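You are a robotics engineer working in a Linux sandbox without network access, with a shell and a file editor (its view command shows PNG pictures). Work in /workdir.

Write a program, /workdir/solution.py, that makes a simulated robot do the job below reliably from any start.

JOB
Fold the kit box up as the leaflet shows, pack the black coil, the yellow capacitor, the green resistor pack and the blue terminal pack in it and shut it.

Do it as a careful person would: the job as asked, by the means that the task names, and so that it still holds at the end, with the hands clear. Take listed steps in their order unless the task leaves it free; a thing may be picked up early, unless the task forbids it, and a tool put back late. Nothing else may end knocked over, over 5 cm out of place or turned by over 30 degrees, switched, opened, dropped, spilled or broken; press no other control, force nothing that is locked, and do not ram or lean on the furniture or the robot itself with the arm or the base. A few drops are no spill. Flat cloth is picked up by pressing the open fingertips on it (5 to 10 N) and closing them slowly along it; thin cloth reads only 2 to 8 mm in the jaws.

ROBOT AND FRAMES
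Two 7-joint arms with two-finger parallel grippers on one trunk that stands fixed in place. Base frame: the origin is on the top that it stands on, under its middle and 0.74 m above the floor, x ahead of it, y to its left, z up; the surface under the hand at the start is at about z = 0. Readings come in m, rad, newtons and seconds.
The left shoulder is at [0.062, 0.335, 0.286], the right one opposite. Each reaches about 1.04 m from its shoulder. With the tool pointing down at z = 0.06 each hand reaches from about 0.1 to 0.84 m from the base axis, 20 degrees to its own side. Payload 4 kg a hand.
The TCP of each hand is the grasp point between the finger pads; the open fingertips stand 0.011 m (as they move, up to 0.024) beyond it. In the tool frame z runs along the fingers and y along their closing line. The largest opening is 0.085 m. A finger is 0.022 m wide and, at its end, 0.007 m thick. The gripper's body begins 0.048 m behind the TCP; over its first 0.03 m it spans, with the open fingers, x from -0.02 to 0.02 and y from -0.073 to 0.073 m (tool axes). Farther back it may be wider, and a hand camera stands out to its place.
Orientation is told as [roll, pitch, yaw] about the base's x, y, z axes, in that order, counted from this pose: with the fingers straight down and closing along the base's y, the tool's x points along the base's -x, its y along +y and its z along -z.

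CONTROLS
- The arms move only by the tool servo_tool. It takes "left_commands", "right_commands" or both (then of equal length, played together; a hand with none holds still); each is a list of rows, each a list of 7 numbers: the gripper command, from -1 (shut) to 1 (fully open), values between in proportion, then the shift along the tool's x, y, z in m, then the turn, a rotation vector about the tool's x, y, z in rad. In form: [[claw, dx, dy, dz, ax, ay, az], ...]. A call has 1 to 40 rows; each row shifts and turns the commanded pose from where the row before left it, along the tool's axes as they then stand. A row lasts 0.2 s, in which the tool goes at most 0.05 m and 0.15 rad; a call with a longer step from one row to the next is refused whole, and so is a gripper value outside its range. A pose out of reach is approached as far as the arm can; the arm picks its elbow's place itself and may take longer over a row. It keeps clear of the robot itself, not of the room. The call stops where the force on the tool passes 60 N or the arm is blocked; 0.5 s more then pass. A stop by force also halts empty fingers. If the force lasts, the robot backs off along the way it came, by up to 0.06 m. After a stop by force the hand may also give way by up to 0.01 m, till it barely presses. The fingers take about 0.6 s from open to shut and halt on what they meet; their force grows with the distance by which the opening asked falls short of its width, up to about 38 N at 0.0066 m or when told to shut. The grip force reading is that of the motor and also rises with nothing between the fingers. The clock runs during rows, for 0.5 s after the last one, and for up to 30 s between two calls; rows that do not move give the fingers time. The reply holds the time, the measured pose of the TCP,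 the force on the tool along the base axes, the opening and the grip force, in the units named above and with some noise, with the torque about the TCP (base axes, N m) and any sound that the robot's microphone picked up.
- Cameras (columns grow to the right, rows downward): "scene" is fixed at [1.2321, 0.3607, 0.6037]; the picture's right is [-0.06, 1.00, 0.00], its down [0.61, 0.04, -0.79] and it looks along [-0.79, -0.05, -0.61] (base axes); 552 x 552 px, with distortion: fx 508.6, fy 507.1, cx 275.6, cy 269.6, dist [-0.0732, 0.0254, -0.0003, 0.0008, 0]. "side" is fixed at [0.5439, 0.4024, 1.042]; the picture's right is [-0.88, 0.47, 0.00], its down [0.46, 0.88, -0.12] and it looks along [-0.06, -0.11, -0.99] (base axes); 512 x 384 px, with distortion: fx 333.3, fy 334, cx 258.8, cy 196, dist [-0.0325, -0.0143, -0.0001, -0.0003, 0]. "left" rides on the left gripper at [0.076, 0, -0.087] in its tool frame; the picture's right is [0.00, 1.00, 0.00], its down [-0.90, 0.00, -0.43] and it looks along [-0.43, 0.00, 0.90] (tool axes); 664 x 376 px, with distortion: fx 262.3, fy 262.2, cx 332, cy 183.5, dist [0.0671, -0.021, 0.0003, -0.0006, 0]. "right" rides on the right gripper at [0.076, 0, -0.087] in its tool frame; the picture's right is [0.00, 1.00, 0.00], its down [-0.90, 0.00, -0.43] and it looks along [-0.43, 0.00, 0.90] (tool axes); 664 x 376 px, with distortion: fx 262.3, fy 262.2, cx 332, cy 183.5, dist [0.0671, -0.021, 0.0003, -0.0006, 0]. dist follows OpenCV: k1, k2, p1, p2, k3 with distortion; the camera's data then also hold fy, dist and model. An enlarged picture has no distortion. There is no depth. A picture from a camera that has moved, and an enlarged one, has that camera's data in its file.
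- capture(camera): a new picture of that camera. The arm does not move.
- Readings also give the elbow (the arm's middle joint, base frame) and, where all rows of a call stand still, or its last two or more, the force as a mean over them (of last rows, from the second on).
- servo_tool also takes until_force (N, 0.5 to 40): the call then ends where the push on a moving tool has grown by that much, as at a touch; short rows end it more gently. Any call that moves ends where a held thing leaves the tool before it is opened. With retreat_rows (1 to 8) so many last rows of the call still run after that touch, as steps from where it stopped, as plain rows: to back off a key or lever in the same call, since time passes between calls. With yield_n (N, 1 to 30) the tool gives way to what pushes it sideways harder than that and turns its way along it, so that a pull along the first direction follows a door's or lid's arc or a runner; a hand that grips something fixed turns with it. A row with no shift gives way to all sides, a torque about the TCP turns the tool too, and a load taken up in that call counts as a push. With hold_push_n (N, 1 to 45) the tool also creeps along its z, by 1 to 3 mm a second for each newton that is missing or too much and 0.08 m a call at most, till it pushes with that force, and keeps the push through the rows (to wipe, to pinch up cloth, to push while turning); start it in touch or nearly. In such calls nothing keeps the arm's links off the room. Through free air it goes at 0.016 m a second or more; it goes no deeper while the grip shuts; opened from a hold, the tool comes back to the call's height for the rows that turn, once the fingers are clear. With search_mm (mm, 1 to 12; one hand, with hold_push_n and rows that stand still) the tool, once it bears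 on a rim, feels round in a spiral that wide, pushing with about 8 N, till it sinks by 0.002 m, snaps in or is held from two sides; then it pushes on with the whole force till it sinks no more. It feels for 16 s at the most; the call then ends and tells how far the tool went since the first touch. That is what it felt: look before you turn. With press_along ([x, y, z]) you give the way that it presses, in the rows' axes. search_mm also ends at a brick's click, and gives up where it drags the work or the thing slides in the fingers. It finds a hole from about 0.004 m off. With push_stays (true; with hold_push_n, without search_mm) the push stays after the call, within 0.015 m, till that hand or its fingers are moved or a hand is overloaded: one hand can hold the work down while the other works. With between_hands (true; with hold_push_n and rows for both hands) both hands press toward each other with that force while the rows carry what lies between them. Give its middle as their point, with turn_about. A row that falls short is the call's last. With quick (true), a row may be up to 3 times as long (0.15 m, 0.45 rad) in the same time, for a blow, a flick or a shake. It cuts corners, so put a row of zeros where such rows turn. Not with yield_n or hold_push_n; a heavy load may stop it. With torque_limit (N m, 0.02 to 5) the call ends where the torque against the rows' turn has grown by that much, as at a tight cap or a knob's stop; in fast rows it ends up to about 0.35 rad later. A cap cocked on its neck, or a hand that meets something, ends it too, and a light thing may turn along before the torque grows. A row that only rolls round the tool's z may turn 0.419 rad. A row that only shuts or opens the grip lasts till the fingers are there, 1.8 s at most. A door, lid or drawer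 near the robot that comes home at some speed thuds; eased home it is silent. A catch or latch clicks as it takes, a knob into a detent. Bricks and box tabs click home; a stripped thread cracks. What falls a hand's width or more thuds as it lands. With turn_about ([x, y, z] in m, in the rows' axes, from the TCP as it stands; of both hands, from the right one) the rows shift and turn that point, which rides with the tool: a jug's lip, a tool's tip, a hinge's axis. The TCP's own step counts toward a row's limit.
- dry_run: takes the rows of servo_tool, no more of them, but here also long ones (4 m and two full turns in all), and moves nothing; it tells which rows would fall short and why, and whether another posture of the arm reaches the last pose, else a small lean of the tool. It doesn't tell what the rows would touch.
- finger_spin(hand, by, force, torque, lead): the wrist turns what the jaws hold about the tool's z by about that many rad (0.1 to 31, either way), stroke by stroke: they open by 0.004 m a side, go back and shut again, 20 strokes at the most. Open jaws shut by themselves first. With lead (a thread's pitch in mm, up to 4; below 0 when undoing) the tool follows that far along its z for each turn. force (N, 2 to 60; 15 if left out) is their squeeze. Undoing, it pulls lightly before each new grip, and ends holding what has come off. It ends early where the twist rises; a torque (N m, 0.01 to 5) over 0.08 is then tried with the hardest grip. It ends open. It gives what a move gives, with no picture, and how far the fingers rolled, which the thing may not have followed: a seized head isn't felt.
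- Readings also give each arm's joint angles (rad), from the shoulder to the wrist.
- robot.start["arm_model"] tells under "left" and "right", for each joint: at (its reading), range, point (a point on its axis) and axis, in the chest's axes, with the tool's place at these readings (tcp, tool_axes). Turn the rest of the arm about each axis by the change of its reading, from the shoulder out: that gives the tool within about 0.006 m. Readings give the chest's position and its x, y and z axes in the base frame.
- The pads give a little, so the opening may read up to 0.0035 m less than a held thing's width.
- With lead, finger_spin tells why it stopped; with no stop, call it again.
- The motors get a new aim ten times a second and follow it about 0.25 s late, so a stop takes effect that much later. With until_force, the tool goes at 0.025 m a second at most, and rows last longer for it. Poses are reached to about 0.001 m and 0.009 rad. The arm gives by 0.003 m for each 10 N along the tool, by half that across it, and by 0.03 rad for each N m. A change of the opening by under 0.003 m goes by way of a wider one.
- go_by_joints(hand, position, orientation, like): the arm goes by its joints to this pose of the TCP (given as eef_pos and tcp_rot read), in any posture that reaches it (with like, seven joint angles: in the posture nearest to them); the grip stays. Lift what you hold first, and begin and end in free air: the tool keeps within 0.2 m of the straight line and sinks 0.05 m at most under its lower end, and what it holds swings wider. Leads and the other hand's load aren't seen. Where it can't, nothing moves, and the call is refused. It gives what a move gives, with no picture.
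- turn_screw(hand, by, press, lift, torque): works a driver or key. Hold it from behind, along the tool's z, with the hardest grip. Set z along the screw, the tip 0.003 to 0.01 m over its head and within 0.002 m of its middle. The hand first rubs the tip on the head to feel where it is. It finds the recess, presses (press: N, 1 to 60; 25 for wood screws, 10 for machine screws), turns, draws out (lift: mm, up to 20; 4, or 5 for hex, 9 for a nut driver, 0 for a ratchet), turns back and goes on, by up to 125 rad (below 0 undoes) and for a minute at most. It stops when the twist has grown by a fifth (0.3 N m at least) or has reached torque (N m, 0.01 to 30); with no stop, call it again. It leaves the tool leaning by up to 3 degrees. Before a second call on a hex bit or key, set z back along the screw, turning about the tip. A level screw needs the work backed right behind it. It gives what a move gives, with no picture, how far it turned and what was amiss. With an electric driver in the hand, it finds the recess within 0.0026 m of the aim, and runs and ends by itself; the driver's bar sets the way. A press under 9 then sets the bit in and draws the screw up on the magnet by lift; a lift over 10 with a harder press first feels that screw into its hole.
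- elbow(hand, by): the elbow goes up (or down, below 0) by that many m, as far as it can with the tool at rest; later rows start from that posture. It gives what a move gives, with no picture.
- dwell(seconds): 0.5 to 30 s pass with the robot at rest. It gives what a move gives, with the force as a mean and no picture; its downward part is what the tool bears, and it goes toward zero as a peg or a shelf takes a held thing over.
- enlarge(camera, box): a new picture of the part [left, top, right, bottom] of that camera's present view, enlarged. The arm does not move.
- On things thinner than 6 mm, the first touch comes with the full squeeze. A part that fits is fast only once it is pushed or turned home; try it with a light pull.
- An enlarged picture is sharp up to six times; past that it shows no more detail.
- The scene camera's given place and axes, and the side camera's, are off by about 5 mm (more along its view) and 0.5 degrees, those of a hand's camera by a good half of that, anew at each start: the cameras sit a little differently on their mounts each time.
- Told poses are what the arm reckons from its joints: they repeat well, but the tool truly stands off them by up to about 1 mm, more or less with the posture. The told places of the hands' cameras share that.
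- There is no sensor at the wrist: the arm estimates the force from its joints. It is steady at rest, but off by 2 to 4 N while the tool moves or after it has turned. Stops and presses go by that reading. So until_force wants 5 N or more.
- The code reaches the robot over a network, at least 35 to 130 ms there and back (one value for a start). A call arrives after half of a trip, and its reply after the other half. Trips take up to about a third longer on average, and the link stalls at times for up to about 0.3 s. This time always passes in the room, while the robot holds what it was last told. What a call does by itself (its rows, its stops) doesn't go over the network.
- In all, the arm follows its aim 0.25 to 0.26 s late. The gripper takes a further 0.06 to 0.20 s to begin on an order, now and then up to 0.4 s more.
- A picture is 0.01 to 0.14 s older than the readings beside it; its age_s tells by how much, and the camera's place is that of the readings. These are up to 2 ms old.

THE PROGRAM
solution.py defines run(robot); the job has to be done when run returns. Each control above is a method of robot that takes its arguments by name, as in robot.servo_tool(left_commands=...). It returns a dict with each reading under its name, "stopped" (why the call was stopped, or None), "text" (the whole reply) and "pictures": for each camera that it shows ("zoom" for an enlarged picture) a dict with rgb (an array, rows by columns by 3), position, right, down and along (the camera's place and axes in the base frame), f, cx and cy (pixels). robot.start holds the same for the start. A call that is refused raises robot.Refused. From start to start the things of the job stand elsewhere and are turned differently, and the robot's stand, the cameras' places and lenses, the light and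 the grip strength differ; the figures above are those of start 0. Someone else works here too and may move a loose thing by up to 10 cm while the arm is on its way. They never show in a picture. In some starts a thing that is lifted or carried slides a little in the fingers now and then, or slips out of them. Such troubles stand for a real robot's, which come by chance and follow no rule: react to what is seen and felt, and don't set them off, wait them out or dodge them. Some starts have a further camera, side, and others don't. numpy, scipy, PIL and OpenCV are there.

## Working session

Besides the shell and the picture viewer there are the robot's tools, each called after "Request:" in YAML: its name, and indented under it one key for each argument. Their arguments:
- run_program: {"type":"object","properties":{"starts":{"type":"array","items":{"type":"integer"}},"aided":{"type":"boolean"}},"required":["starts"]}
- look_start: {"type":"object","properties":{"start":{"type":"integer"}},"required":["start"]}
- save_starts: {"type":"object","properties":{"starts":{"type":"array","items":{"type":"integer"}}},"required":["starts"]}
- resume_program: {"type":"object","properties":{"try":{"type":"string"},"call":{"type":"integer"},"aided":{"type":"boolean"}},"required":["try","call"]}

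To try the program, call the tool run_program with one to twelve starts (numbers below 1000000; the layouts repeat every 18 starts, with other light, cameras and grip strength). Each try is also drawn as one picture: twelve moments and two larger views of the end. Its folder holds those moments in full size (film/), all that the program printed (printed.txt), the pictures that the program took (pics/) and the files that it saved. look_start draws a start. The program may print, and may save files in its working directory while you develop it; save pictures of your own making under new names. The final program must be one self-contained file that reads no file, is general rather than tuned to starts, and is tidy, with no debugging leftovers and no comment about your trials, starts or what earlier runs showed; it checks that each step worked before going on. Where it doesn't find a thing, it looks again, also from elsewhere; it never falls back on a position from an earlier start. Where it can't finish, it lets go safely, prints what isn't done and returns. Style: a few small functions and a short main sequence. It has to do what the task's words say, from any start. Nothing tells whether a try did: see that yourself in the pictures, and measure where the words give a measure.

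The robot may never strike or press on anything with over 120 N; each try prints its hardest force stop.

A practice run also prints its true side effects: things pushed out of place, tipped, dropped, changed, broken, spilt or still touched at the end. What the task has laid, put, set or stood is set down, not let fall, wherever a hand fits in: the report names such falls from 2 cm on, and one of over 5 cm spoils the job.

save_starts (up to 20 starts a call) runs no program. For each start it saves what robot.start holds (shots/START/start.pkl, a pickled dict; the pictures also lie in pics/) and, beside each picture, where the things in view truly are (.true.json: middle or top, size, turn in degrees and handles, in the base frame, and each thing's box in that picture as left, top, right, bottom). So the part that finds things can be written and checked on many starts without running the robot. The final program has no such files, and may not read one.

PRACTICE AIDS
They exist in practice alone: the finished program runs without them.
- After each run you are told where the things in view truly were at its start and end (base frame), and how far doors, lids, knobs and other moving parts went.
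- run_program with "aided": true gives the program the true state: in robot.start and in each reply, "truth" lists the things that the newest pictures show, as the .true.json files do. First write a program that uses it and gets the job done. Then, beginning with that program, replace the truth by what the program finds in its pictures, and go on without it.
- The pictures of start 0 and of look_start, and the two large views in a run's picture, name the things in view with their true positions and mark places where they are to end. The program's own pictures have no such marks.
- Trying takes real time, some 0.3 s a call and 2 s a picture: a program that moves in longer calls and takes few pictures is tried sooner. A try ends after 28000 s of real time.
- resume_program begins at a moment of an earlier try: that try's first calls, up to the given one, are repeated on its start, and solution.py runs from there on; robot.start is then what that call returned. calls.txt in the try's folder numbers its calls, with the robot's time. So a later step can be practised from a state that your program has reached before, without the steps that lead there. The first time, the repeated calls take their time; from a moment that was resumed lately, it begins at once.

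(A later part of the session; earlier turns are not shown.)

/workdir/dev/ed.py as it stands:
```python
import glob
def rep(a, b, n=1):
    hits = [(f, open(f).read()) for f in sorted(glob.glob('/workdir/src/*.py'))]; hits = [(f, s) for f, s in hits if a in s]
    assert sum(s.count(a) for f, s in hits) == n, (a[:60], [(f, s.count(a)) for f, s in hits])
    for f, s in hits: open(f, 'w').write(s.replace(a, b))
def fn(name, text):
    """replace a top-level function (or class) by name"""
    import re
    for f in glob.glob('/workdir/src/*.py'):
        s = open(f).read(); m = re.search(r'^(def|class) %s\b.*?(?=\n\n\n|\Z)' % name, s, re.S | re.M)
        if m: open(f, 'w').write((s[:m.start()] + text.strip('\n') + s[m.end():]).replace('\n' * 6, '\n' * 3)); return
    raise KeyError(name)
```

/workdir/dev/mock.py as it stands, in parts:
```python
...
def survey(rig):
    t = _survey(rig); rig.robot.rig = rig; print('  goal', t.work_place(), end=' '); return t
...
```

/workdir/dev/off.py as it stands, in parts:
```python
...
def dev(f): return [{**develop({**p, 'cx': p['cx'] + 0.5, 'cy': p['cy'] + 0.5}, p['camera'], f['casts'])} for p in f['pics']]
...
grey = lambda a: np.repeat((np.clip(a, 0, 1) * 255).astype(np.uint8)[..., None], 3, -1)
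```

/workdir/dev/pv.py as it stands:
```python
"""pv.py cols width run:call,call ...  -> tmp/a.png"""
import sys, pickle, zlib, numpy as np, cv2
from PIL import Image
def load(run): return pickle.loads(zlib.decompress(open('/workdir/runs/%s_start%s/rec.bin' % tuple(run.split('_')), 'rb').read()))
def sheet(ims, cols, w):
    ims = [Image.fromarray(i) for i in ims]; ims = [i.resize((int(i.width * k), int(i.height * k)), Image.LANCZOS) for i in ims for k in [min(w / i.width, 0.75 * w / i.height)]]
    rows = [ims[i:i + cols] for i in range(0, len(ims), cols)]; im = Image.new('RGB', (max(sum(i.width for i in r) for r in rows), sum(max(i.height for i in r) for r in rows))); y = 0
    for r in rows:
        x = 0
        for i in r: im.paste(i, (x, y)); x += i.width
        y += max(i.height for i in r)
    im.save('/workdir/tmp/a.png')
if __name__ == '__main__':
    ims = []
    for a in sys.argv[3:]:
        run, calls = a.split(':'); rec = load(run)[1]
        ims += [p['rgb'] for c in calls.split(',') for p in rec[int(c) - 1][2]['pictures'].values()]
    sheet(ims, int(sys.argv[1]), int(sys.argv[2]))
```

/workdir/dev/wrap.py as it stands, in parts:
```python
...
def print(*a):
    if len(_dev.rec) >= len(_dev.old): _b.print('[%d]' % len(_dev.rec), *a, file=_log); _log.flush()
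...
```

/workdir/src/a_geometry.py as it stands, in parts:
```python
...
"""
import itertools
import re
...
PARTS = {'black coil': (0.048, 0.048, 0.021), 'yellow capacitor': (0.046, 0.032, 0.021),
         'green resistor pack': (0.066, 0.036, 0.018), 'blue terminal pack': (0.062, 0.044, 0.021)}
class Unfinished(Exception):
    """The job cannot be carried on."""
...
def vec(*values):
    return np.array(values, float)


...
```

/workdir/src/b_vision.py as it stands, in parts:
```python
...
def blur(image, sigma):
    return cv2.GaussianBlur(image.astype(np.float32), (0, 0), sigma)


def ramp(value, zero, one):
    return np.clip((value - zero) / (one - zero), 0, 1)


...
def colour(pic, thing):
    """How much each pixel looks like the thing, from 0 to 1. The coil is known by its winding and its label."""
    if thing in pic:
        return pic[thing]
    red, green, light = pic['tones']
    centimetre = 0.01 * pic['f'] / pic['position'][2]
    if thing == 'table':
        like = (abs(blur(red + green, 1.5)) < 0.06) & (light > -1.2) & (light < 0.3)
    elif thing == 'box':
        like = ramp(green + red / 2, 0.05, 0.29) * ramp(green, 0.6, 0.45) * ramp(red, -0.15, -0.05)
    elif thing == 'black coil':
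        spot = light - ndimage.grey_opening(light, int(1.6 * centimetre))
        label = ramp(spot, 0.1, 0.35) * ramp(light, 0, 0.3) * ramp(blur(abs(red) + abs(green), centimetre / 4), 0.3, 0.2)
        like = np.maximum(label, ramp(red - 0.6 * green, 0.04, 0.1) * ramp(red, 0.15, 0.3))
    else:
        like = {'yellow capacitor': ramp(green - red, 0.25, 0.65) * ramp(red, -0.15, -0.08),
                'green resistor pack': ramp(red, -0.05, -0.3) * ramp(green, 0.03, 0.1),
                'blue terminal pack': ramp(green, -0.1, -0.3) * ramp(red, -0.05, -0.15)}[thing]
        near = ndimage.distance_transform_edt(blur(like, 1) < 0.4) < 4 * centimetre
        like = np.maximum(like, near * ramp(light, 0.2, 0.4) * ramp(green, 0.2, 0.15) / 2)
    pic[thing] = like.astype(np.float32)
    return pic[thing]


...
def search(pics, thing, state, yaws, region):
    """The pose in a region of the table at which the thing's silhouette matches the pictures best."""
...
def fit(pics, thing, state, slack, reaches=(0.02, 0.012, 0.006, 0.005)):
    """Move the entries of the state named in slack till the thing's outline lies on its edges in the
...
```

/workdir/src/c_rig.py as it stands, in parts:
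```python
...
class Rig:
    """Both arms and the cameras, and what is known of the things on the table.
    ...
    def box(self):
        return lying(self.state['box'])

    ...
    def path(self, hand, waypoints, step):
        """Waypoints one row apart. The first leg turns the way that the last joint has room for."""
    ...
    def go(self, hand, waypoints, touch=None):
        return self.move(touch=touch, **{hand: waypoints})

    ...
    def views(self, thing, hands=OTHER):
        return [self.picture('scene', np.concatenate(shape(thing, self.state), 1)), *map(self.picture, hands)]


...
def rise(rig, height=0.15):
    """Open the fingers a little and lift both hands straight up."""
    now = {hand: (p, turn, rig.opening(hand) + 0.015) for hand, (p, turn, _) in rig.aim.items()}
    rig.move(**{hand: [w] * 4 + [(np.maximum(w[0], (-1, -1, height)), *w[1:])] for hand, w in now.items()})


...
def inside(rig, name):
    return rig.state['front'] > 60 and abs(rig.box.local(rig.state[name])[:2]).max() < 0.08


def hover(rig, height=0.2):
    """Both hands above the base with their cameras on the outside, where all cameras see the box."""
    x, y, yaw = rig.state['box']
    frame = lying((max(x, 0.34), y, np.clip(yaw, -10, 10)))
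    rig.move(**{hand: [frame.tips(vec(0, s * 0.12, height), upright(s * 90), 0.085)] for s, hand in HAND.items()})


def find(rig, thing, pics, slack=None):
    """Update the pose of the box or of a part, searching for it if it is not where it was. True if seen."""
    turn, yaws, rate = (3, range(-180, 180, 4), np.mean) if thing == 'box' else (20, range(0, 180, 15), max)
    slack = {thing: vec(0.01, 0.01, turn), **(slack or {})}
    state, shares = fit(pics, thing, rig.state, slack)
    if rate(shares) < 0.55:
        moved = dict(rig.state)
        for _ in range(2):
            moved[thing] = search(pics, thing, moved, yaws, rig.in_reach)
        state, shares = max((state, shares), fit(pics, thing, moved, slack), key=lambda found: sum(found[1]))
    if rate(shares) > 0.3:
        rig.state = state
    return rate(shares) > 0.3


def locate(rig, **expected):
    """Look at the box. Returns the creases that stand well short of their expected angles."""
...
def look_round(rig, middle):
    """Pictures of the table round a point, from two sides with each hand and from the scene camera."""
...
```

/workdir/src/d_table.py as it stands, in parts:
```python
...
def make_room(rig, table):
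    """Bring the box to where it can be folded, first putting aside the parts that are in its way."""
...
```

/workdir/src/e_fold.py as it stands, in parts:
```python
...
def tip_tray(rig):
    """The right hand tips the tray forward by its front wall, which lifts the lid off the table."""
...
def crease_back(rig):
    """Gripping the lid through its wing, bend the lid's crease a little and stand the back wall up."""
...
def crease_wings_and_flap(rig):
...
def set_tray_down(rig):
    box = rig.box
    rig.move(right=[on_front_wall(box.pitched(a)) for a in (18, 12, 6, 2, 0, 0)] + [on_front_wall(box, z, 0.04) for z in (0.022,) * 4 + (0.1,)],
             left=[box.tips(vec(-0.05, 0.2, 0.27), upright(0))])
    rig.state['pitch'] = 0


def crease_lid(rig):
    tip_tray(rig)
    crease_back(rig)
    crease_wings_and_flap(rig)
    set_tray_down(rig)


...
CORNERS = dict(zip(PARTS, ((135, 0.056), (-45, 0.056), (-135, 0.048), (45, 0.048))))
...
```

```bash
cd /workdir; cat src/e_fold.py src/z_main.py
```

```text
# ---------------------------------------------------------------- folding the tray
# Card springs back by about half, so every crease is first bent well past where it is to stand.

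def pin(box, s, heights, opening=0.05):
    """Open fingertips over one half of the base; heights below zero press it on the table."""
    return [box.tips(vec(0, s * 0.045, z), upright(s * 90, s * 90, 13), opening, edge=0.008) for z in heights]


def pinned(rig, s, work, start):
    """One hand holds the base down while the one on side s, setting out from start, does the work."""
    rig.move(**{HAND[-s]: pin(rig.box, -s, (0.08, 0.04, 0.012, 0.007, 0.005, 0.002, -0.004, -0.011)), HAND[s]: [start]})
    held = rig.box
    locate(rig)
    if length(rig.box.origin - held.origin) > 0.012:
        raise Blocked('the box has moved')
    work(rig, s)
    rig.go(HAND[-s], pin(held, -s, (0, 0.01, 0.08), 0.06))


def nail(box, outward, along=0.0, lean=0):
    """Shut fingers with their narrow side to the box: a waypoint for (distance from the middle, height)."""
    return lambda out, z: box.tips(out * heading(outward) + along * heading(outward + 90) + z * Z,
                                   upright(outward, outward, lean), edge=-0.011)


def arc(at, crease, radius, angles):
    return [at(crease + radius * cs(a)[0], 0.0003 + radius * cs(a)[1]) for a in angles]


def hook(rig, hand, outward, along, crease, edge):
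    """Press on the cut edge of a flat panel and lever it up, so that the fingers can then get under it."""
    at = nail(rig.box, outward, along)
    rig.go(hand, [at(edge + 0.008, z) for z in (0.085, 0.05, 0.012, 0.003, 0, -0.0005)]
           + [at(edge + d, -0.0005) for d in (0.004, -0.001, -0.006, -0.006)])
    felt = rig.box.local(Frame(*rig.pose(hand)[:2]).point(vec(-0.011, 0, tip(0)))) @ heading(outward) - edge
    rig.state['box'] = rig.state['box'] + np.clip(felt, -0.003, 0.003) * heading(rig.state['box'][2] + outward)
    at, radius = nail(rig.box, outward, along), edge - crease - 0.009
    rig.go(hand, arc(at, crease, radius, (-1, -1, 3, 8, 14, 21, 28, 36, 44, 52, 60)) + arc(at, crease, radius + 0.012, [58])
           + [at(edge + 0.006, 0.055), at(edge + 0.008, 0.02), at(edge + 0.008, 0.003)])


def bend_side(rig, s):
    hook(rig, HAND[s], s * 90, 0, 0.0864, 0.1378)
    at = nail(rig.box, s * 90)
    rig.go(HAND[s], arc(at, 0.0864, 0.046, [4]) + arc(at, 0.0864, 0.04, range(15, 136, 15))
           + arc(at, 0.0864, 0.042, (148, 158, 160, 160, 160, 160, 140, 120, 100, 80)) + [at(0.098, 0.08)])


def raise_side(rig, s):
    pinned(rig, s, bend_side, nail(rig.box, s * 90)(0.146, 0.12))


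def bend_ears(rig, s):
    def at(end, deg, z=0.019):
        c, n = cs(deg)
        off = 0.0015 + 0.008 * abs(n) + 0.011 * abs(c)
        return rig.box.tips(vec(end * (0.088 + 0.038 * c + off * n), s * (0.0905 - 0.038 * n + off * c), z), upright(s * 90))

    for end in (-1, 1):
        sweep = (-45, -30, *range(0, 141, 20), 155, 165, 168, 168, 168, 168, 150, 120, 95, 70)
        rig.go(HAND[s], [at(end, -45, 0.085), at(end, -45, 0.075), *[at(end, a) for a in sweep], at(end, 65, 0.085)])


def turn_ears_in(rig, s):
    pinned(rig, s, bend_ears, rig.box.tips(vec(-0.1, s * 0.125, 0.12), upright(s * 90)))


def on_side_wall(box, z, opening, v=0.0864):
    return box.tips(vec(-0.03, -v, z), upright(0), opening)


def raise_front(rig):
    """The right hand holds its side wall upright. The left nudges the other side wall in, raises the
    front wall against the ears and rolls the inner wall over them, and stays on it."""
    box, nudge = rig.box, nail(rig.box, 90, -0.04)
    rig.move(right=[on_side_wall(box, *w) for w in [(0.07, 0.04, 0.096), (0.025, 0.04, 0.096), (0.025, 0.02),
                                                    *[(0.025, 0)] * 6, (0.019, 0), (0.014, 0)]], left=[nudge(0.115, 0.08)])
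    rig.go('left', [nudge(v, 0.035) for v in (0.115, 0.1, 0.088, 0.088, 0.11)] + [nudge(0.11, 0.085), nail(box, 0)(0.2, 0.13)])
    rig.state['right_side'] = 90
    locate(rig)
    hook(rig, 'left', 0, -0.015, 0.146, 0.198)
    at = nail(rig.box, 0, 0.04, 10)
    rig.go('left', [at(0.21, 0.008), at(0.203, 0.006), at(0.196, 0.006)]
           + arc(lambda u, z: at(u, z - 0.011), 0.0893, 0.104, (12, 17, 24, 32, 42, 54, 66, 78, 90, 100, 100, 100)))
    rig.go('left', [at(u / 1000, z / 1000) for u, z in ((80, 80), (87, 72), (85, 72), (79, 72), (71, 69), (66, 64), (63, 58),
                                                        (63, 58), (62, 52), (62, 52), (61, 47), (61, 47), (60, 43), (60, 43))])


def roll_inner_wall(rig):
    """The right hand takes over astride the front wall and wipes the inner wall down."""
    box, at = rig.box, nail(rig.box, 0, 0.04, 10)

    def astride(*ways):
        return [box.tips(vec(u, -52, z) / 1000, rot(Y, tilt) @ upright(-90, -90, lean), opening / 1000, X)
                for u, z, opening, tilt, lean in ways]

    rig.go('right', [on_side_wall(box, 0.024, 0), *[on_side_wall(box, 0.025, 0.042)] * 3, on_side_wall(box, 0.085, 0.042, 0.09)]
           + [box.tips(vec(0, -0.1, 0.09), upright(-90, -90, 20), 0.042)]
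           + astride((98, 75, 42, 10, 20), *[(97, 60, 42, 10, 20)] * 3, *[(96, 46, 42, 10, 20)] * 2))
    rig.go('left', [at(0.066, 0.06), at(0.07, 0.075), nail(box, 0, 0.11, 10)(0.075, 0.1)])
    rig.go('right', astride((97, 42, 42, 10, 14), (99, 37, 40, 6, 8), (99, 31, 36, 2, 2), (98, 26, 34, 0, 0), (97, 22, 32, 0, 0),
                            (96, 17, 31, 0, 0), (95, 12, 30, 0, 0), (95, 6, 29, 0, 0)))


def lock_tabs(rig):
    """Pinch the inner wall home, with both hands if one is too weak, and press on it till its tabs click in."""
    def over(hand, *ways):
        turn = upright(-90) if hand == 'right' else upright(90, 90, 12)
        rig.go(hand, [rig.box.tips(vec(u, SIDE[hand] * 51, z) / 1000, turn, opening / 1000)
                      for u, z, opening, rows in ways for _ in range(rows)])

    clicks = rig.clicks
    for depth in (37, 35, 33):
        over('right', (83, 6, 20, 2), (86, 6, 12, 2), (88, 6, 0, 5))
        if rig.opening('right') > 0.0105:
            rig.go('left', [rig.box.tips(vec(0.088, 0.09, 0.1), upright(90, 90, 12), 0.038)])
            over('left', (88, 70, 38, 2), (88, 8, 38, 1), (88, 8, 0, 8), (88, 8, 30, 4), (88, 80, 30, 1))
        if rig.opening('right') < 0.0105:
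            over('right', (88, 7, 30, 4), (88, 66, 30, 2), (87, 66, 0, 4), (87, 55, 0, 1), (86, 46, 0, 1), (84, depth, 0, 2))
            over('right', (87, 55, 0, 1), (88, 80, 0, 1))
            if rig.clicks > clicks:
                return
            over('right', (85, 70, 40, 4), (82, 30, 40, 1))
        over('right', (81, 6, 29, 4))
    raise Unfinished('the tabs of the inner wall did not click in')


def make_front(rig):
    raise_front(rig)
    roll_inner_wall(rig)
    lock_tabs(rig)


# ---------------------------------------------------------------- the back wall, wings and flap

def on_front_wall(box, z=0.022, opening=0.0):
    return box.tips(vec(0.088, -0.02, z), upright(-90, -90, 25), opening)


def tip_tray(rig):
    """The right hand tips the tray forward by its front wall, which lifts the lid off the table."""
    box = rig.box
    rig.move(right=[on_front_wall(box, z, 0.04) for z in (0.07, 0.07, 0.022)] + [on_front_wall(box)] * 5,
             left=[box.tips(vec(-0.05, 0.2, 0.2), upright(0, 90, 30), 0.06)])
    rig.move(right=[on_front_wall(box.pitched(a)) for a in (4, 9, 15, 21, 24)],
             left=[box.pitched(24).tips(vec(-0.21, 0.18, -0.005), axes(X, -Y), 0.06)])
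    locate(rig, pitch=24)
    if rig.state['pitch'] < 15:
        raise Blocked('the tray did not tip')


def crease_back(rig):
    """Gripping the lid through its wing, bend the lid's crease a little and stand the back wall up."""
    tray = rig.box.pitched(rig.state['pitch'])

    def at(back, lid, v=0.06, opening=0.0):
        return tray.folded(back=back, lid=lid).tips(vec(-0.21, v, 0.0015), axes(X, -Y), opening)

    rig.go('left', [at(-2, -2, 0.063, 0.06)] + [at(-2, -2)] * 5)
    for bends in (((0, 15), (0, 30), (0, 45)), ((12, 40), (24, 35), (36, 30), (48, 27), (60, 25), (70, 25), (80, 25), (88, 25), (94, 20))):
        rig.go('left', [at(*bend) for bend in bends])
    rig.go('left', [at(80, 20), at(66, 18), at(52, 16), *[at(41, 15)] * 2, *[at(41, 15, 0.06, 0.05)] * 4, at(41, 15, 0.16, 0.05)])
    locate(rig, back=40, lid=14)


def crease_wings_and_flap(rig):
    lid = rig.box.pitched(rig.state['pitch']).folded(back=rig.state['back'], lid=rig.state['lid'])

    def wing(s, deg, u=-0.272, opening=0.002):
        return lid.folded(**{HAND[s] + '_wing': deg}).tips(vec(u, s * 0.112, 0.0015), axes(s * Y, X), opening)

    def flap(deg, v=0.054, opening=0.002):
        return lid.folded(flap=deg).tips(vec(-0.347, v, 0.0015), rot(Z, 18) @ axes(X, -Y), opening)

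    rig.go('left', [lid.tips(vec(-0.3, 0.16, 0), rot(Z, 18) @ axes(X, -Y), 0.05)])
    for s in (-1, 1):
        rig.go('left', [lid.tips(vec(-0.39, 0.06, 0), axes(Z, X), 0.06), wing(s, 0, -0.38, 0.06), wing(s, 0, opening=0.06)] + [wing(s, 0)] * 5)
        rig.go('left', [wing(s, a) for a in (*range(15, 91, 15), 100, 110, 110, 95, 80, 65, 50)]
               + [wing(s, 50, opening=0.025)] * 4 + [wing(s, 50, -0.38, 0.025)])
    rig.go('left', [flap(0, 0.145, 0.06), flap(0, opening=0.06)] + [flap(0)] * 5)
    rig.go('left', [flap(a) for a in (15, 30, 45, 60, 75, 92, 92, 92, 75, 58, 42)] + [flap(42, opening=0.025)] * 4 + [flap(42, 0.15, 0.025)])


def set_tray_down(rig):
    box = rig.box
    rig.move(right=[on_front_wall(box.pitched(a)) for a in (18, 12, 6, 2, 0, 0)] + [on_front_wall(box, z, 0.04) for z in (0.022,) * 4 + (0.1,)],
             left=[box.tips(vec(-0.05, 0.2, 0.27), upright(0))])
    rig.state['pitch'] = 0


def crease_lid(rig):
    tip_tray(rig)
    crease_back(rig)
    crease_wings_and_flap(rig)
    set_tray_down(rig)


# ---------------------------------------------------------------- packing and shutting




CORNERS = dict(zip(PARTS, ((135, 0.056), (-45, 0.056), (-135, 0.048), (45, 0.048))))


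def pack(rig, table, name):
    """Put a part in its own corner of the tray, by way of a nearer spot if it lies far off."""
    corner, out = CORNERS[name]
    hand, _, lean, _ = best_grip(rig, table, name)
    if lean > 15:
        return put_aside(rig, table, name, rig.box.point(np.r_[FLAT[FLAT[:, 0] < 0.13], CAMERA_ROOM[CAMERA_ROOM[:, 0] < 0.1]]), 0.68)
    spot = rig.box.point(out * heading(corner) + 0.003 * Z)
    grip = take(rig, table, name, 0, [hand])
    if grip:
        carry(rig, name, grip, spot, rig.state['box'][2] + wrap(corner, 180))
    rise(rig)


def on_wing(box, s, back, lid, out=0.0, off=0.0):
    """Fingers astride a wing's crease: one rests on the lid, the other folds the wing in."""
    turn = rot(X, s * 30) @ rot(Y, np.clip(170 - back - lid, 0, 45)) @ axes(-X, Z)
    return box.folded(back=back, lid=lid).tips(vec(-0.275, s * (0.032 + out), -off), turn, 0.045, -s * Y, 0.011)


def tuck_wings(rig):
    """Push the lid up from behind, then bring it down with both wings held in."""
    box = rig.box

    def behind(back, lid, up=0.0):
        panel = Frame().folded(back=back, lid=lid)
        p = panel.point(vec(-0.316, -0.025, 0)) - 0.015 * Z if back + lid < 90 else panel.point(vec(-0.301, -0.025, 0))
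        return box.tips(p + up * Z, upright(0, -90, np.clip(back + lid - 60, 0, 50) / 2), edge=0.011)

    rig.move(right=[box.tips(vec(-0.15, -0.15, 0.27), upright(0)), behind(24, 11, 0.14), behind(24, 11)], left=[on_wing(box, 1, 86, 32, 0.1, 0.03)])
    rig.go('right', [behind(*w) for w in ((32, 14), (42, 17), (52, 21), (62, 25), (70, 28), (78, 30), (86, 32))])
    rig.go('left', [on_wing(box, 1, 86, 32, 0.033, off) for off in (0.03, 0)])
    rig.go('right', [behind(74, 29)] + [on_wing(box, -1, 86, 32, 0.033, off) for off in (0.03, 0)])
    for bends in (((86, 32, 0.018), (86, 32, 0.009), (86, 32)), ((88, 39), (89, 46), (90, 53), (90, 57), (90, 61), (90, 65), (90, 70))):
        rig.move(0.01, **{hand: [on_wing(box, s, *bend) for bend in bends] for s, hand in HAND.items()})
    rig.move(**{hand: [on_wing(box, s, 90, 70, 0.017)] for s, hand in HAND.items()})


def tuck_flap(rig):
    """With one hand always on the lid, the right backs the box while the left folds the flap in and shuts the lid."""
    box = rig.box

    def backing(off=0.0, u=-0.217):
        return box.folded(back=90, lid=70).tips(vec(u, -0.02, -off), rot(Y, -10) @ axes(Y, Z), 0.08, -X)

    def on_flap(lid, out=0.0, off=0.0, opening=0.045, tilt=30):
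        return box.folded(back=90, lid=lid).tips(vec(-0.259 - out, 0, -off), rot(Y, tilt) @ axes(Y, Z), opening, X)

    rig.go('right', [on_wing(box, -1, 90, 70, 0.017, 0.045), backing(0.06, -0.195), backing(0, -0.195), backing()])
    rig.go('left', [on_wing(box, 1, 90, 70, 0.017, 0.045), on_flap(70, 0.049, 0.05), on_flap(70, 0.049)])
    rig.go('left', [on_flap(70, out) for out in (0.036, 0.027, 0.018, 0.009, 0)])
    rig.go('left', [on_flap(lid) for lid in (72, 74, 76, 78, 80, 81)])
    rig.go('left', [on_flap(81, 0.012, 0, 0.06)] * 3 + [on_flap(81, 0.018, 0, 0.075, tilt) for tilt in (30, 30, 20, 10)])
    rig.go('left', [on_flap(lid, 0.018, 0, 0.075, 5) for lid in (84, 87, 89, 91, 91)])
    rig.move(left=[on_flap(91, 0.018, 0.06, 0.075, 5)], right=[backing(0.01, -0.2), backing(0.06, -0.2)])


def shut(rig):
    tuck_wings(rig)
    tuck_flap(rig)



# ---------------------------------------------------------------- the job

def fold(rig, table, action, angles, *arguments):
    """Do one step of the leaflet, and again if its creases do not then stand at about the given angles."""
    for _ in range(3):
        make_room(rig, table)
        attempt(rig, action, *arguments)
        short = locate(rig, **angles)
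        if not short:
            return
    raise Unfinished('not folded: ' + ', '.join(short))


def pack_all(rig, table):
    for name in PARTS:
        for _ in range(6):
            attempt(rig, pack, table, name)
            locate(rig)
            if not find(rig, name, rig.views(name)):
                find(rig, name, look_round(rig, rig.state[name]))
            if inside(rig, name):
                break
        else:
            raise Unfinished(f'the {name} is not in the box')


def run(robot):
    rig = Rig(robot)
    table = survey(rig)
    hover(rig)
    locate(rig)
    for s, side in HAND.items():
        fold(rig, table, raise_side, {side + '_side': 74, side + '_front_ear': -11, side + '_back_ear': -11}, s)
    for s, side in HAND.items():
        fold(rig, table, turn_ears_in, {side + '_side': 68, side + '_front_ear': 84, side + '_back_ear': 84}, s)
    fold(rig, table, make_front, dict(left_side=89, right_side=89, front=90, top=82, inner=98))
    fold(rig, table, crease_lid, dict(back=32, lid=14, left_wing=52, right_wing=52, flap=42))
    pack_all(rig, table)
    fold(rig, table, shut, dict(back=90, lid=90, left_wing=88, right_wing=88, flap=88))
```

```bash
cd /workdir; cat tmp/c4.py; cat dev/off.py; cat dev/wrap2.py; cat dev/mk2.sh; ls runs | tail -8
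```

```text
import sys; sys.path.insert(0,'/workdir/dev')
from off import *
import off, types, os
if not os.path.exists('tmp/coil.pkl'):
    keep=[]
    for run in ('036_1','036_10','036_17','037_2','037_3','037_5','037_9'):
        F=[{**f,'run':run} for f in finds(run) if f['thing']=='black coil']; keep+=[f for f in F if len(f['pics'])>1]+[f for f in F if len(f['pics'])==1][::5]
    pickle.dump(keep,open('tmp/coil.pkl','wb'))
rng=np.random.default_rng(1); REACH=(GROUND[..., 0] > -0.1) & np.any([length(GROUND - s) < 0.97 for s in (vec(.062,.335,.286),vec(.062,-.335,.286))], 0)
S=[]; f0=off.fit
def ff(*a,**k): r=f0(*a,**k); S.append(r[1]); return r
off.fit=ff
for f in pickle.load(open('tmp/coil.pkl','rb')):
    th=f['thing']; P=dev(f); t=f['T'][th][:3]; d=heading(rng.uniform(0,360))*rng.uniform(.015,.1)+Z*rng.uniform(-45,45)
    rig=types.SimpleNamespace(state={**f['now'],th:t+d},in_reach=REACH); S.clear(); ok=off.find(rig,th,P)
    e=(rig.state[th]-t); e[2]=wrap(e[2],180); s='%s:%d [%s] e%.0f,%.0f,%.0f'%(f['run'][4:],f['n'],' '.join('%d'%(100*x) for x in max(S,key=sum)),*e*(1000,1000,1))
    rig=types.SimpleNamespace(state={**f['now'],th:t+0.07*Y},in_reach=REACH&(length((GROUND-t)[...,:2])>0.07)); S.clear(); off.find(rig,th,P); s+=' fp%d'%(100*max(S[-1]))
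    print(s+('' if ok else ' LOST'), end=' | ')
import sys, glob; sys.path.insert(0, '/workdir/dev')
from pv import *
exec(compile(''.join(open(f).read() for f in sorted(glob.glob('/workdir/src/[a-z]_*.py'))), '/workdir/solution.py', 'exec'))
np.set_printoptions(precision=1, suppress=True, linewidth=200)
def drawn(pic, thing, state): return [project(pic, p, state) for p in shape(thing, state)]
def finds(run): return load(run)[2]
def dev(f): return [{**develop({**p, 'cx': p['cx'] + 0.5, 'cy': p['cy'] + 0.5}, p['camera'], f['casts'])} for p in f['pics']]
def draw(pic, thing, state, im=None, col=(255, 0, 255)):
    im = np.ascontiguousarray(pic['rgb'] if im is None else im).copy()
    for r in drawn(pic, thing, state):
        for k in r[1:] if thing == 'box' else r: cv2.polylines(im, [(k * 8).astype(np.int32)], True, col, 1, cv2.LINE_AA, 3)
    return im
def crop(pic, im, thing, state, k=1.2):
    p = np.concatenate(drawn(pic, thing, state), 1).reshape(-1, 2); c = (p.min(0) + p.max(0)) / 2; h = int(np.ptp(p, axis=0).max() * k)
    return cv2.getRectSubPix(im, (2 * h, 2 * h), tuple(map(float, c)))
grey = lambda a: np.repeat((np.clip(a, 0, 1) * 255).astype(np.uint8)[..., None], 3, -1)

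# ---------------- development wrapper ----------------
import pickle as _pk, builtins as _b, traceback as _tb, zlib as _z, sys as _sys, time as _t
np.set_printoptions(precision=1, suppress=True, linewidth=200)
_log = open('log.txt', 'w')
_NM = {'left side': 'right_side', 'right side': 'left_side', 'front wall': 'front', 'wall top': 'top', 'inner wall': 'inner', 'back wall': 'back', 'lid': 'lid', 'lid flap': 'flap',
       'left lid wing': 'right_wing', 'right lid wing': 'left_wing', 'left front ear': 'right_front_ear', 'right front ear': 'left_front_ear', 'left back ear': 'right_back_ear', 'right back ear': 'left_back_ear'}
_ab = lambda n: ''.join(w[0] for w in n.split('_')) if '_' in n else n.split()[0][:5]
class _Dev:
    def __init__(s, robot):
        s._r = robot; s.Refused = robot.Refused; s.rec = []; s.old = []; s.T = {}; s.shown = {}; s.fresh = set()
        if RESUME:
            s.start, old, *_ = _pk.loads(_z.decompress(open('/workdir/runs/%s/rec.bin' % RESUME[0], 'rb').read())); s.old = old[:RESUME[1]]
        else:
            s.start = robot.start
        s.truth(s.start)
    def truth(s, r):
        now = {t['name'].replace('kit box ', ''): t for t in r.get('truth', [])}; out = []; new = {}
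        for n, t in now.items():
            if n in _NM: new[_NM[n]] = t['now']
            elif n in PARTS or n == 'leaflet': new[n] = vec(*t['centre'][:2], t['yaw'], t['centre'][2], t['tilt'])
            elif n == 'kit box':
                c = vec(*t['centre'][:2]); ref = {'left side': -90, 'right side': 90, 'front wall': 0, 'back wall': 180}
                zs = sum(complex(*(vec(*now[k]['pivot'][:2]) - c)) * np.exp(-1j * np.radians(a)) for k, a in ref.items() if k in now) + 0.1 * np.exp(1j * np.radians(t['yaw'] - 90))
                yaw = np.degrees(np.angle(zs)); c = c - heading(yaw)[:2] * (0.0928 * (1 - cs(t['tilt'])[0]) + 0.0015 * cs(t['tilt'])[1])
                new['box'] = vec(*c, yaw, t['centre'][2], t['tilt']); new['pitch'] = t['tilt']
        s.T.update(new); s.fresh = set(new)
        for n, v in new.items():
            o = s.shown.get(n, v * 0)
            if np.size(v) == 1:
                if abs(v - o) > 2.5 and n != 'pitch': out.append('%s=%.0f' % (_ab(n), v)); s.shown[n] = v
            elif np.max(abs(v - o) / ((0.003, 0.003, 1.5, 0.003, 2) if n not in PARTS else (0.012, 0.012, 8, 0.003, 3))) > 1:
                out.append('%s(%.0f,%.0f,%.0f y%.0f t%.0f)' % (_ab(n), v[0] * 1000, v[1] * 1000, v[3] * 1000, v[2], v[4])); s.shown[n] = v
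        return ' '.join(out)
    def __getattr__(s, name):
        def call(**kw):
            n = len(s.rec)
            if n < len(s.old):
                nm, k, r = s.old[n]
                if nm != name or any(np.shape(k.get(a)) != np.shape(b) or (not isinstance(b, str) and not np.allclose(k[a], b, atol=3e-4)) for a, b in kw.items()): _b.print('REPLAY MISMATCH', n + 1, nm, name, file=_log)
                if n == len(s.old) - 1 and not isinstance(r, str):
                    q = s._r.start
                    for h in ('left', 'right'):
                        if h + '_eef_pos' in r and h + '_eef_pos' in q and np.linalg.norm(np.subtract(q[h + '_eef_pos'], r[h + '_eef_pos'])) > 0.004: _b.print('DIVERGED', h, q[h + '_eef_pos'], r[h + '_eef_pos'])
                s.rec.append(s.old[n])
            else:
                try: r = getattr(s._r, name)(**kw)
                except s.Refused as e: r = str(e)
                s.rec.append((name, kw, r))
            f = _sys._getframe(1)
            while f.f_code.co_name in ('move', 'go', 'picture', 'views', 'unwind'): f = f.f_back
            if isinstance(r, str): _say(f.f_code.co_name, 'REFUSED', r[:200]); raise s.Refused(r)
            tr = s.truth(r); ex = [('HELD' if 'held thing' in r['stopped'] else 'STOP ' + r['stopped'][:90])] if r.get('stopped') else []
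            ex += ['%s:%s' % (k[:24], str(r[k])[:110]) for k in r if 'heard' in k or 'reach' in k]
            if 'pictures' not in r or not r['pictures']:
                hs = ' '.join('%s%.0f F%s' % (h[0].upper(), r[h + '_opening'] * 1000, ','.join('%.0f' % x for x in r[h + '_contact_force'])) for h in ('left', 'right'))
                _say('%.0fs %s:%d' % (r['time'], f.f_code.co_name, f.f_lineno - f.f_code.co_firstlineno), hs, *ex, '|', tr)
            elif tr or ex: _say('   pic', *ex, '|', tr)
            return r
        return call
_dev = None
def _say(*a):
    if len(_dev.rec) >= len(_dev.old) or LOUD: _b.print('[%d]' % len(_dev.rec), *a, file=_log); _log.flush()
_find, _fit, _shares, _finds = find, fit, [], []
def fit(*a, **k):
    r = _fit(*a, **k); _shares.append(" ".join("%d" % (100 * x) for x in r[1])); return r
def find(rig, thing, *a, **k):
    _shares.clear(); was = dict(rig.state); ok = _find(rig, thing, *a, **k); T, st = _dev.T, rig.state; e = ''
    _finds.append(dict(n=len(_dev.rec), who=_sys._getframe(2).f_code.co_name, thing=thing, was=was, now=dict(st), T=dict(T), casts=rig.casts, slack=(a[1:] or [None])[0], pics=[{k: v for k, v in p.items() if k not in ('tones', 'table', 'box', *PARTS)} for p in a[0]]))
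    if thing in T: e = 'err %.1f %.1f %.1f' % (*(st[thing][:2] - T[thing][:2]) * 1000, wrap(st[thing][2] - T[thing][2], {'box': 360, 'black coil': 0.01}.get(thing, 180)))
    else: e = 'at %.0f %.0f %.1f' % (*st[thing][:2] * 1000, st[thing][2])
    if thing == 'box': e += ' ' + ' '.join('%s %.0f%s' % (_ab(n), st[n], '/%.0f' % T[n] if n in T else '') for n in [*PANELS, 'pitch'] if abs(st[n] - T.get(n, 0)) > 2.5)
    _say('   see', _ab(thing), '[%s]' % '; '.join(_shares), e, '' if ok else 'LOST'); return ok
_run = run
def run(robot):
    global _dev
    _dev = _Dev(robot)
    try: _run(_dev)
    except Exception: _b.print(_tb.format_exc(), file=_log); _b.print('CRASH', _tb.format_exc()[-600:])
    finally:
        _log.flush(); open('rec.bin', 'wb').write(_z.compress(_pk.dumps((_dev.start, _dev.rec, _finds)), 1))
LOUD = False
#!/bin/bash
# usage: [R="try call"] [FINAL=1] mk2.sh
cd /workdir/src
( cat [a-z]_*.py; if [ -z "$FINAL" ]; then if [ -n "$R" ]; then set -- $R; echo "RESUME = ('$1', $2)"; else echo "RESUME = None"; fi; cat ../dev/wrap2.py; fi ) > /workdir/solution.py; python3 -m py_compile /workdir/solution.py; date
036_start1
036_start10
036_start17
036_start5
037_start2
037_start3
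037_start5
037_start9
```

```bash
cd /workdir; cat > tmp/c5.py <<'E'
import sys; sys.path.insert(0,'/workdir/dev')
from off import *
D=pickle.load(open('tmp/coil.pkl','rb'))
ims=[]
for f in D:
    if (f['run'][4:],f['n']) in (('2',12),('9',70),('10',69),('3',74)):
        for p in dev(f)[:2]:
            a=cv2.resize(p['rgb'],(480,360)); b=cv2.resize(grey(colour(p,'black coil')),(480,360)); ims.append(np.hstack([a,b]))
ims=ims[:6]
cv2.imwrite('tmp/a.png',np.vstack([np.hstack(ims[i:i+2]) for i in range(0,6,2)])[...,::-1])
E
python3 tmp/c5.py
```

```text
Traceback (most recent call last):
  File "/workdir/tmp/c5.py", line 10, in <module>
    cv2.imwrite('tmp/a.png',np.vstack([np.hstack(ims[i:i+2]) for i in range(0,6,2)])[...,::-1])
                            ~~~~~~~~~^^^^^^^^^^^^^^^^^^^^^^^^^^^^^^^^^^^^^^^^^^^^^^^
ValueError: all the input array dimensions except for the concatenation axis must match exactly, but along dimension 1, the array at index 0 has size 1920 and the array at index 2 has size 960
```

View /workdir/tmp/a.png

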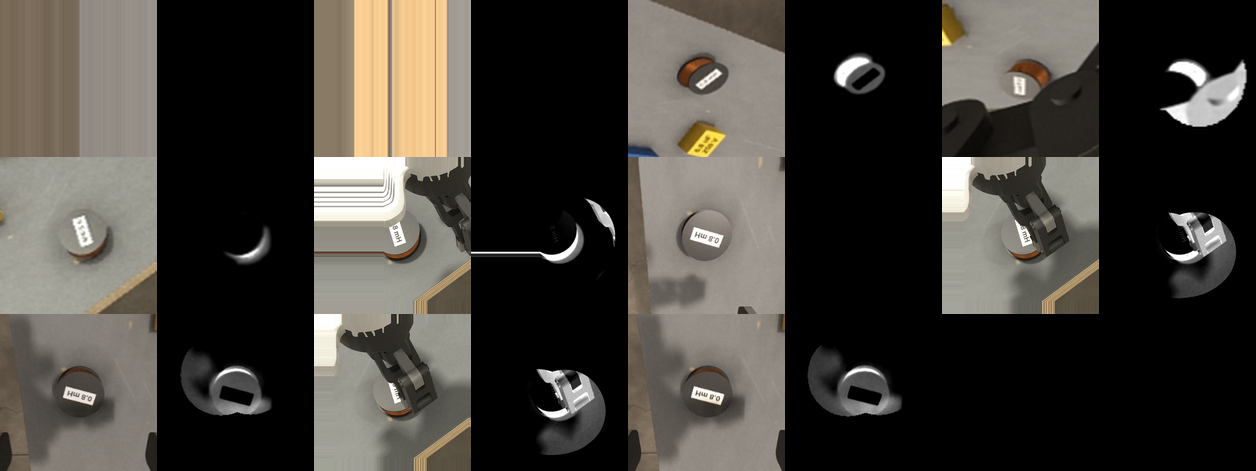

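```bash
cd /workdir; sed -i 's/^ims=ims\[:6\]/ims=(ims+[ims[0]*0]*6)[:6]/' tmp/c5.py; python3 tmp/c5.py
```

```text
(no output)
```

View /workdir/tmp/a.png

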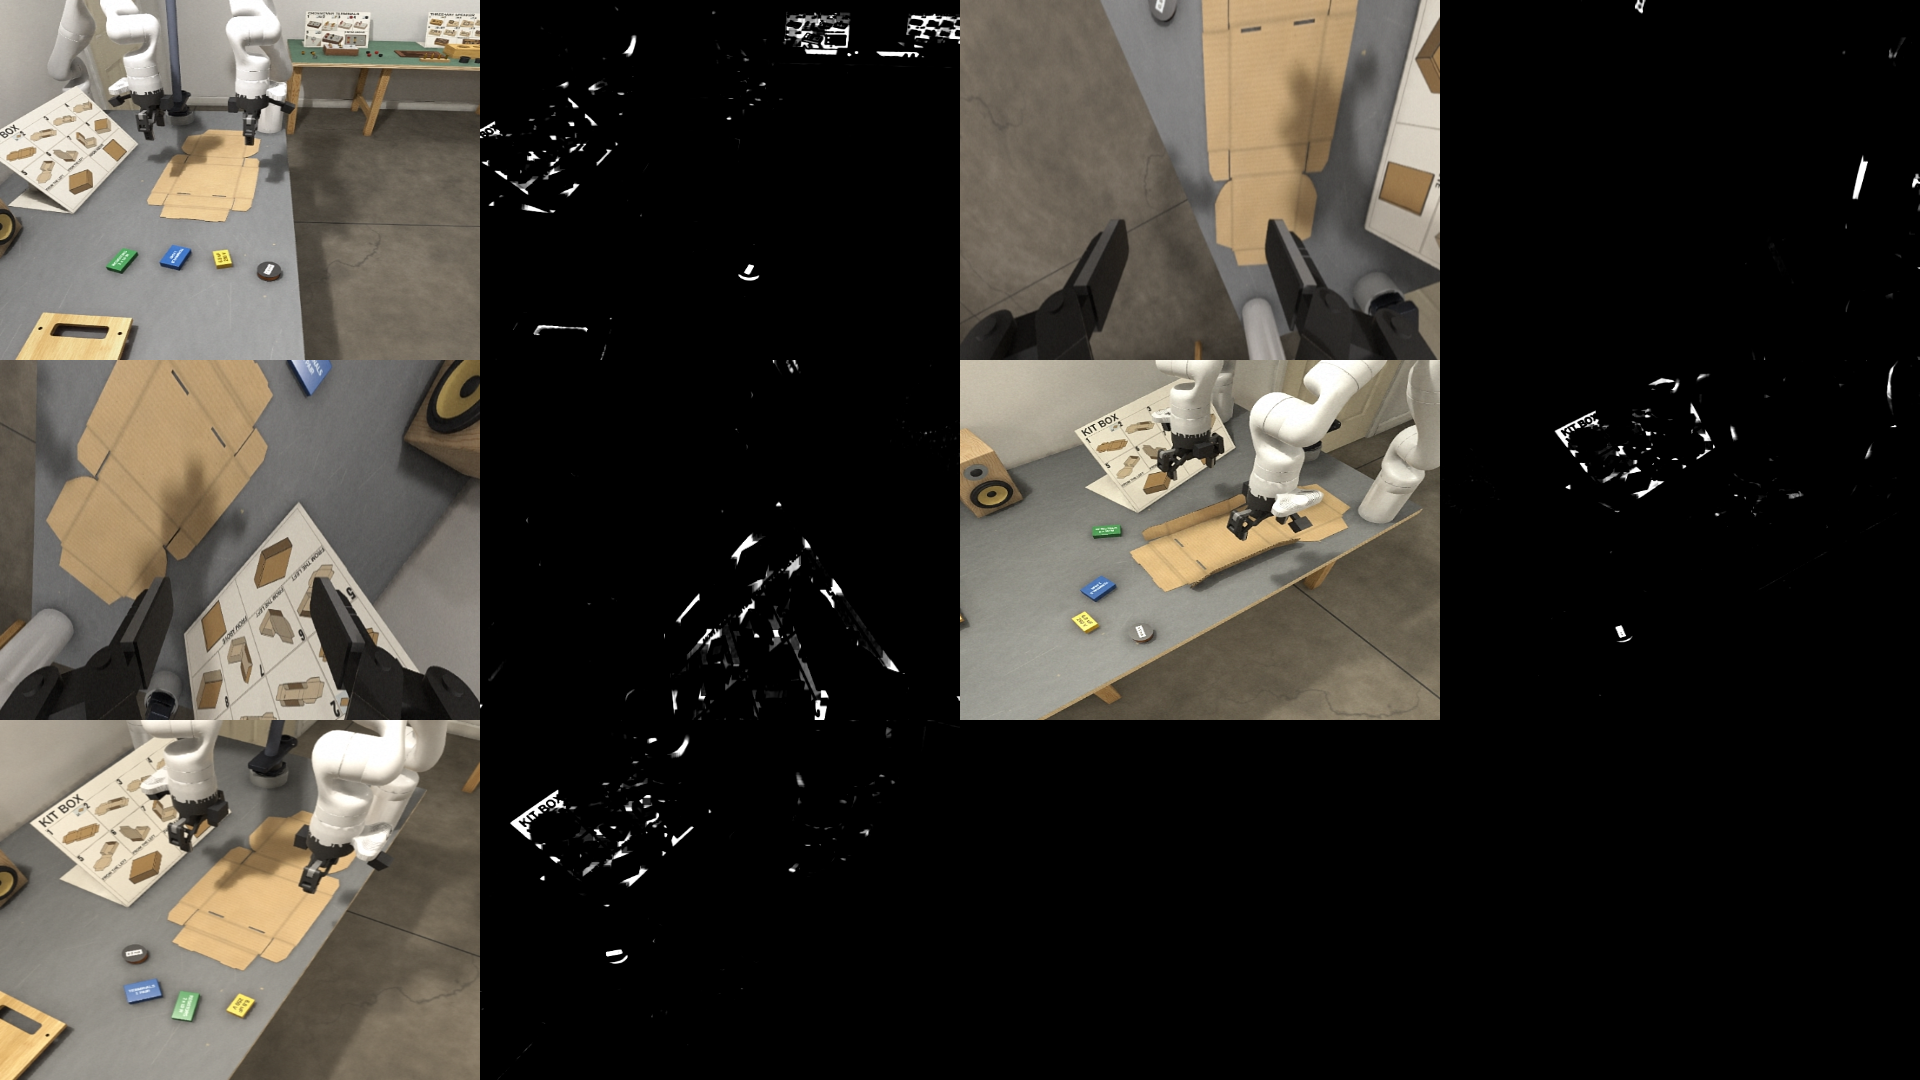

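```bash
cd /workdir/src; PYTHONPATH=../dev python3 - <<'E'
from ed import *
rep("""        spot = light - ndimage.grey_opening(light, int(1.6 * centimetre))
        label = ramp(spot, 0.1, 0.35) * ramp(light, 0, 0.3) * ramp(blur(abs(red) + abs(green), centimetre / 4), 0.3, 0.2)
""","""        grey = ramp(blur(abs(red) + abs(green), centimetre / 4), 0.3, 0.2)
        alone = ramp(blur(grey * ramp(light, 0.25, 0.4), 3 * centimetre), 0.22, 0.12)
        label = grey * alone * ramp(light, 0, 0.3) * ramp(light - ndimage.grey_opening(light, int(1.6 * centimetre)), 0.1, 0.35)
""")
E
cd ..; python3 tmp/c4.py
```

```text
1:11 [0 0 79 83 82] e-3,0,1 fp35 | 1:134 [83 39] e-2,1,-5 fp0 | 1:16 [79] e-3,1,7 fp32 | 10:11 [79 0 80 82 72] e1,0,-0 fp36 | 10:19 [84 72] e1,1,1 fp5 | 10:16 [69] e2,1,12 fp28 | 10:69 [80] e0,0,5 fp22 | 17:11 [0 0 80 88 83] e-2,1,0 fp27 | 17:19 [71 75] e-2,0,-1 fp0 | 17:134 [86 73] e-2,1,-2 fp0 | 17:16 [79] e-3,1,6 fp41 | 2:12 [58 0 86 5 81] e-2,-1,1 fp28 | 2:123 [86 80] e-2,-0,2 fp0 | 2:135 [83 74 81] e-1,-1,1 fp30 | 2:17 [81] e-3,0,4 fp25 | 2:76 [81] e-3,0,3 fp24 | 3:12 [0 0 76 83 77] e-5,2,3 fp22 | 3:152 [31 75] e-0,0,-2 fp0 | 3:155 [35 77] e0,0,-4 fp0 | 3:158 [29 76] e1,-0,-6 fp0 | 3:170 [55 69 84] e-2,1,2 fp44 | 3:17 [83] e-4,2,1 fp0 | 3:74 [30] e15,68,27 fp30 LOST | 5:12 [0 0 87 88 75] e-2,-1,-2 fp43 | 5:20 [89 64] e-1,-1,1 fp2 | 5:160 [84 57] e-1,0,4 fp17 | 5:163 [86 60] e-1,0,2 fp0 | 5:175 [84 37 57] e-2,-1,-3 fp46 | 5:17 [68] e-1,-2,15 fp22 | 5:74 [87] e-2,0,-1 fp31 | 9:12 [0 0 80 85 75] e-4,-1,1 fp17 | 9:20 [83 64] e-3,0,1 fp28 | 9:168 [52 66] e-3,-0,9 fp32 | 9:180 [83 70 81] e-2,-1,-1 fp24 | 9:17 [76] e-3,-1,1 fp22 | 9:70 [80] e-4,-0,2 fp5 | 9:141 [81] e-4,-0,3 fp0 | 
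```

```bash
cd /workdir/src; PYTHONPATH=../dev python3 - <<'E'
from ed import *
fn('find','''def find(rig, thing, pics, slack=None):
    """Update the pose of the box or of a part, searching for it if it is not where it was. True if seen."""
    turn, yaws, rate, enough = (3, range(-180, 180, 4), np.mean, 0.3) if thing == 'box' else (20, range(0, 180, 15), max, 0.5)
    slack = {thing: vec(0.01, 0.01, turn), **(slack or {})}
    state, shares = fit(pics, thing, rig.state, slack)
    if rate(shares) < 0.55:
        moved = dict(rig.state)
        for _ in range(2):
            moved[thing] = search(pics, thing, moved, yaws, rig.in_reach)
        state, shares = max((state, shares), fit(pics, thing, moved, slack), key=lambda found: sum(found[1]))
    if rate(shares) > enough:
        rig.state = state
    return rate(shares) > enough
''')
fn('attempt','''def let_go(rig):
    """Lower whatever part is held till it rests on something, then take both hands away."""
    for hand, (p, turn, opening) in list(rig.aim.items()):
        if opening == 0 and rig.opening(hand) > 0.025:
            rig.go(hand, [(vec(p[0], p[1], 0.02), turn, 0)], touch=12)
    rise(rig)


def attempt(rig, action, *arguments):
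    """Carry out an action, letting go if it is blocked, and bring the hands back above the box."""
    try:
        action(rig, *arguments)
        hover(rig)
    except Blocked as reason:
        print(f'{action.__name__} was broken off: {reason}')
        let_go(rig)
        find(rig, 'box', look_round(rig, rig.box.origin))
        hover(rig)
''')
fn('crease_lid','''def crease_lid(rig):
    try:
        tip_tray(rig)
        crease_back(rig)
        crease_wings_and_flap(rig)
    except Blocked:
        p, turn, _ = rig.aim['left']
        rig.go('left', [(p - back * turn[:, 2], turn, 0.04) for back in (0, 0, 0, 0.1)])
        raise
    finally:
        set_tray_down(rig)
''')
rep('''packing and shutting




CORNERS''','''packing and shutting

CORNERS''')
E
cat > z_main.py <<'E'


# ---------------------------------------------------------------- the job

def fold(rig, table, action, angles, *arguments):
    """Do one step of the leaflet, and again if its creases do not then stand at about the given angles."""
    for _ in range(3):
        make_room(rig, table)
        attempt(rig, action, *arguments)
        short = locate(rig, **angles)
        if not short:
            return
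    raise Unfinished('these creases are not folded: ' + ', '.join(short))


def packed(rig, name):
    """Whether a part is seen to lie in the box."""
    if not find(rig, name, rig.views(name)):
        pics = look_round(rig, rig.state[name])
        hover(rig)
        if not find(rig, name, pics):
            raise Unfinished(f'the {name} is not in sight')
    return inside(rig, name)


def pack_all(rig, table):
    for name in PARTS:
        for _ in range(6):
            attempt(rig, pack, table, name)
            locate(rig)
            if packed(rig, name):
                break
        else:
            raise Unfinished(f'the {name} could not be put in the box')


STEPS = {
    'raise the left side': (fold, raise_side, dict(left_side=74, left_front_ear=-11, left_back_ear=-11), 1),
    'raise the right side': (fold, raise_side, dict(right_side=74, right_front_ear=-11, right_back_ear=-11), -1),
    'turn the left ears in': (fold, turn_ears_in, dict(left_side=68, left_front_ear=84, left_back_ear=84), 1),
    'turn the right ears in': (fold, turn_ears_in, dict(right_side=68, right_front_ear=84, right_back_ear=84), -1),
    'lock the front wall': (fold, make_front, dict(left_side=89, right_side=89, front=90, top=82, inner=98)),
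    'crease the lid': (fold, crease_lid, dict(back=32, lid=14, left_wing=52, right_wing=52, flap=42)),
    'pack the parts': (pack_all,),
    'shut the box': (fold, shut, dict(back=90, lid=90, left_wing=88, right_wing=88, flap=88)),
}


def run(robot):
    rig, to_do = Rig(robot), list(STEPS)
    try:
        table = survey(rig)
        hover(rig)
        locate(rig)
        for name, (step, *arguments) in STEPS.items():
            step(rig, table, *arguments)
            to_do.remove(name)
    except (Unfinished, Blocked, robot.Refused) as reason:
        print(f'Stopped: {reason}. Not done: {", ".join(to_do)}.')
        with contextlib.suppress(Blocked, robot.Refused):
            let_go(rig)
E
sed -i 's/^import itertools$/import contextlib/' a_geometry.py; grep -n itertools *.py; tail -c 200 e_fold.py | cat -A | tail -5; cd ..; dev/mk2.sh; time python3 dev/mock.py 4 6 7 2>&1 | tail -30
```

```text
def shut(rig):$
    tuck_wings(rig)$
    tuck_flap(rig)$
$
$
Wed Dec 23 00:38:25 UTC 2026
4  goal [ 0.45  0.19 -4.  ] black l -1/15 [0.81 0.33] green l -41/15 [0.795 0.18 ] slid [ 0.45  0.19 -4.  ] black l -1/15 [0.442 0.232] yello l -51/0 [0.518 0.147] green l -24/15 [0.447 0.158] blue  l -4/25 [0.72  0.165] blue  l -15/0 [0.525 0.221] 
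    399 s, 123 calls, 115 pics, cpu 19; crease_wings left j6 115, set_tray_dow left j6 117
6  goal [ 0.45  0.16 -4.  ] black l 4/0 [0.69  0.345] green l -23/15 [0.78 0.15] slid [ 0.45  0.16 -4.  ] black l -1/0 [0.437 0.208] yello l 20/0 [0.516 0.126] green l -23/15 [0.445 0.135] blue  l 12/15 [0.517 0.201] 
    398 s, 118 calls, 107 pics, cpu 18; rise left j7 531
7  goal [ 0.44  0.16 -8.  ] blue  l -46/15 [0.735 0.075] slid [ 0.44  0.16 -8.  ] black l -14/15 [0.43  0.209] yello l 4/0 [0.502 0.122] green l 80/0 [0.432 0.136] blue  l -20/15 [0.509 0.196] 
    364 s, 109 calls, 101 pics, cpu 17; crease_wings left j6 114, set_tray_dow left j6 116
real	0m54.887s
user	0m53.830s
sys	0m2.851s
```

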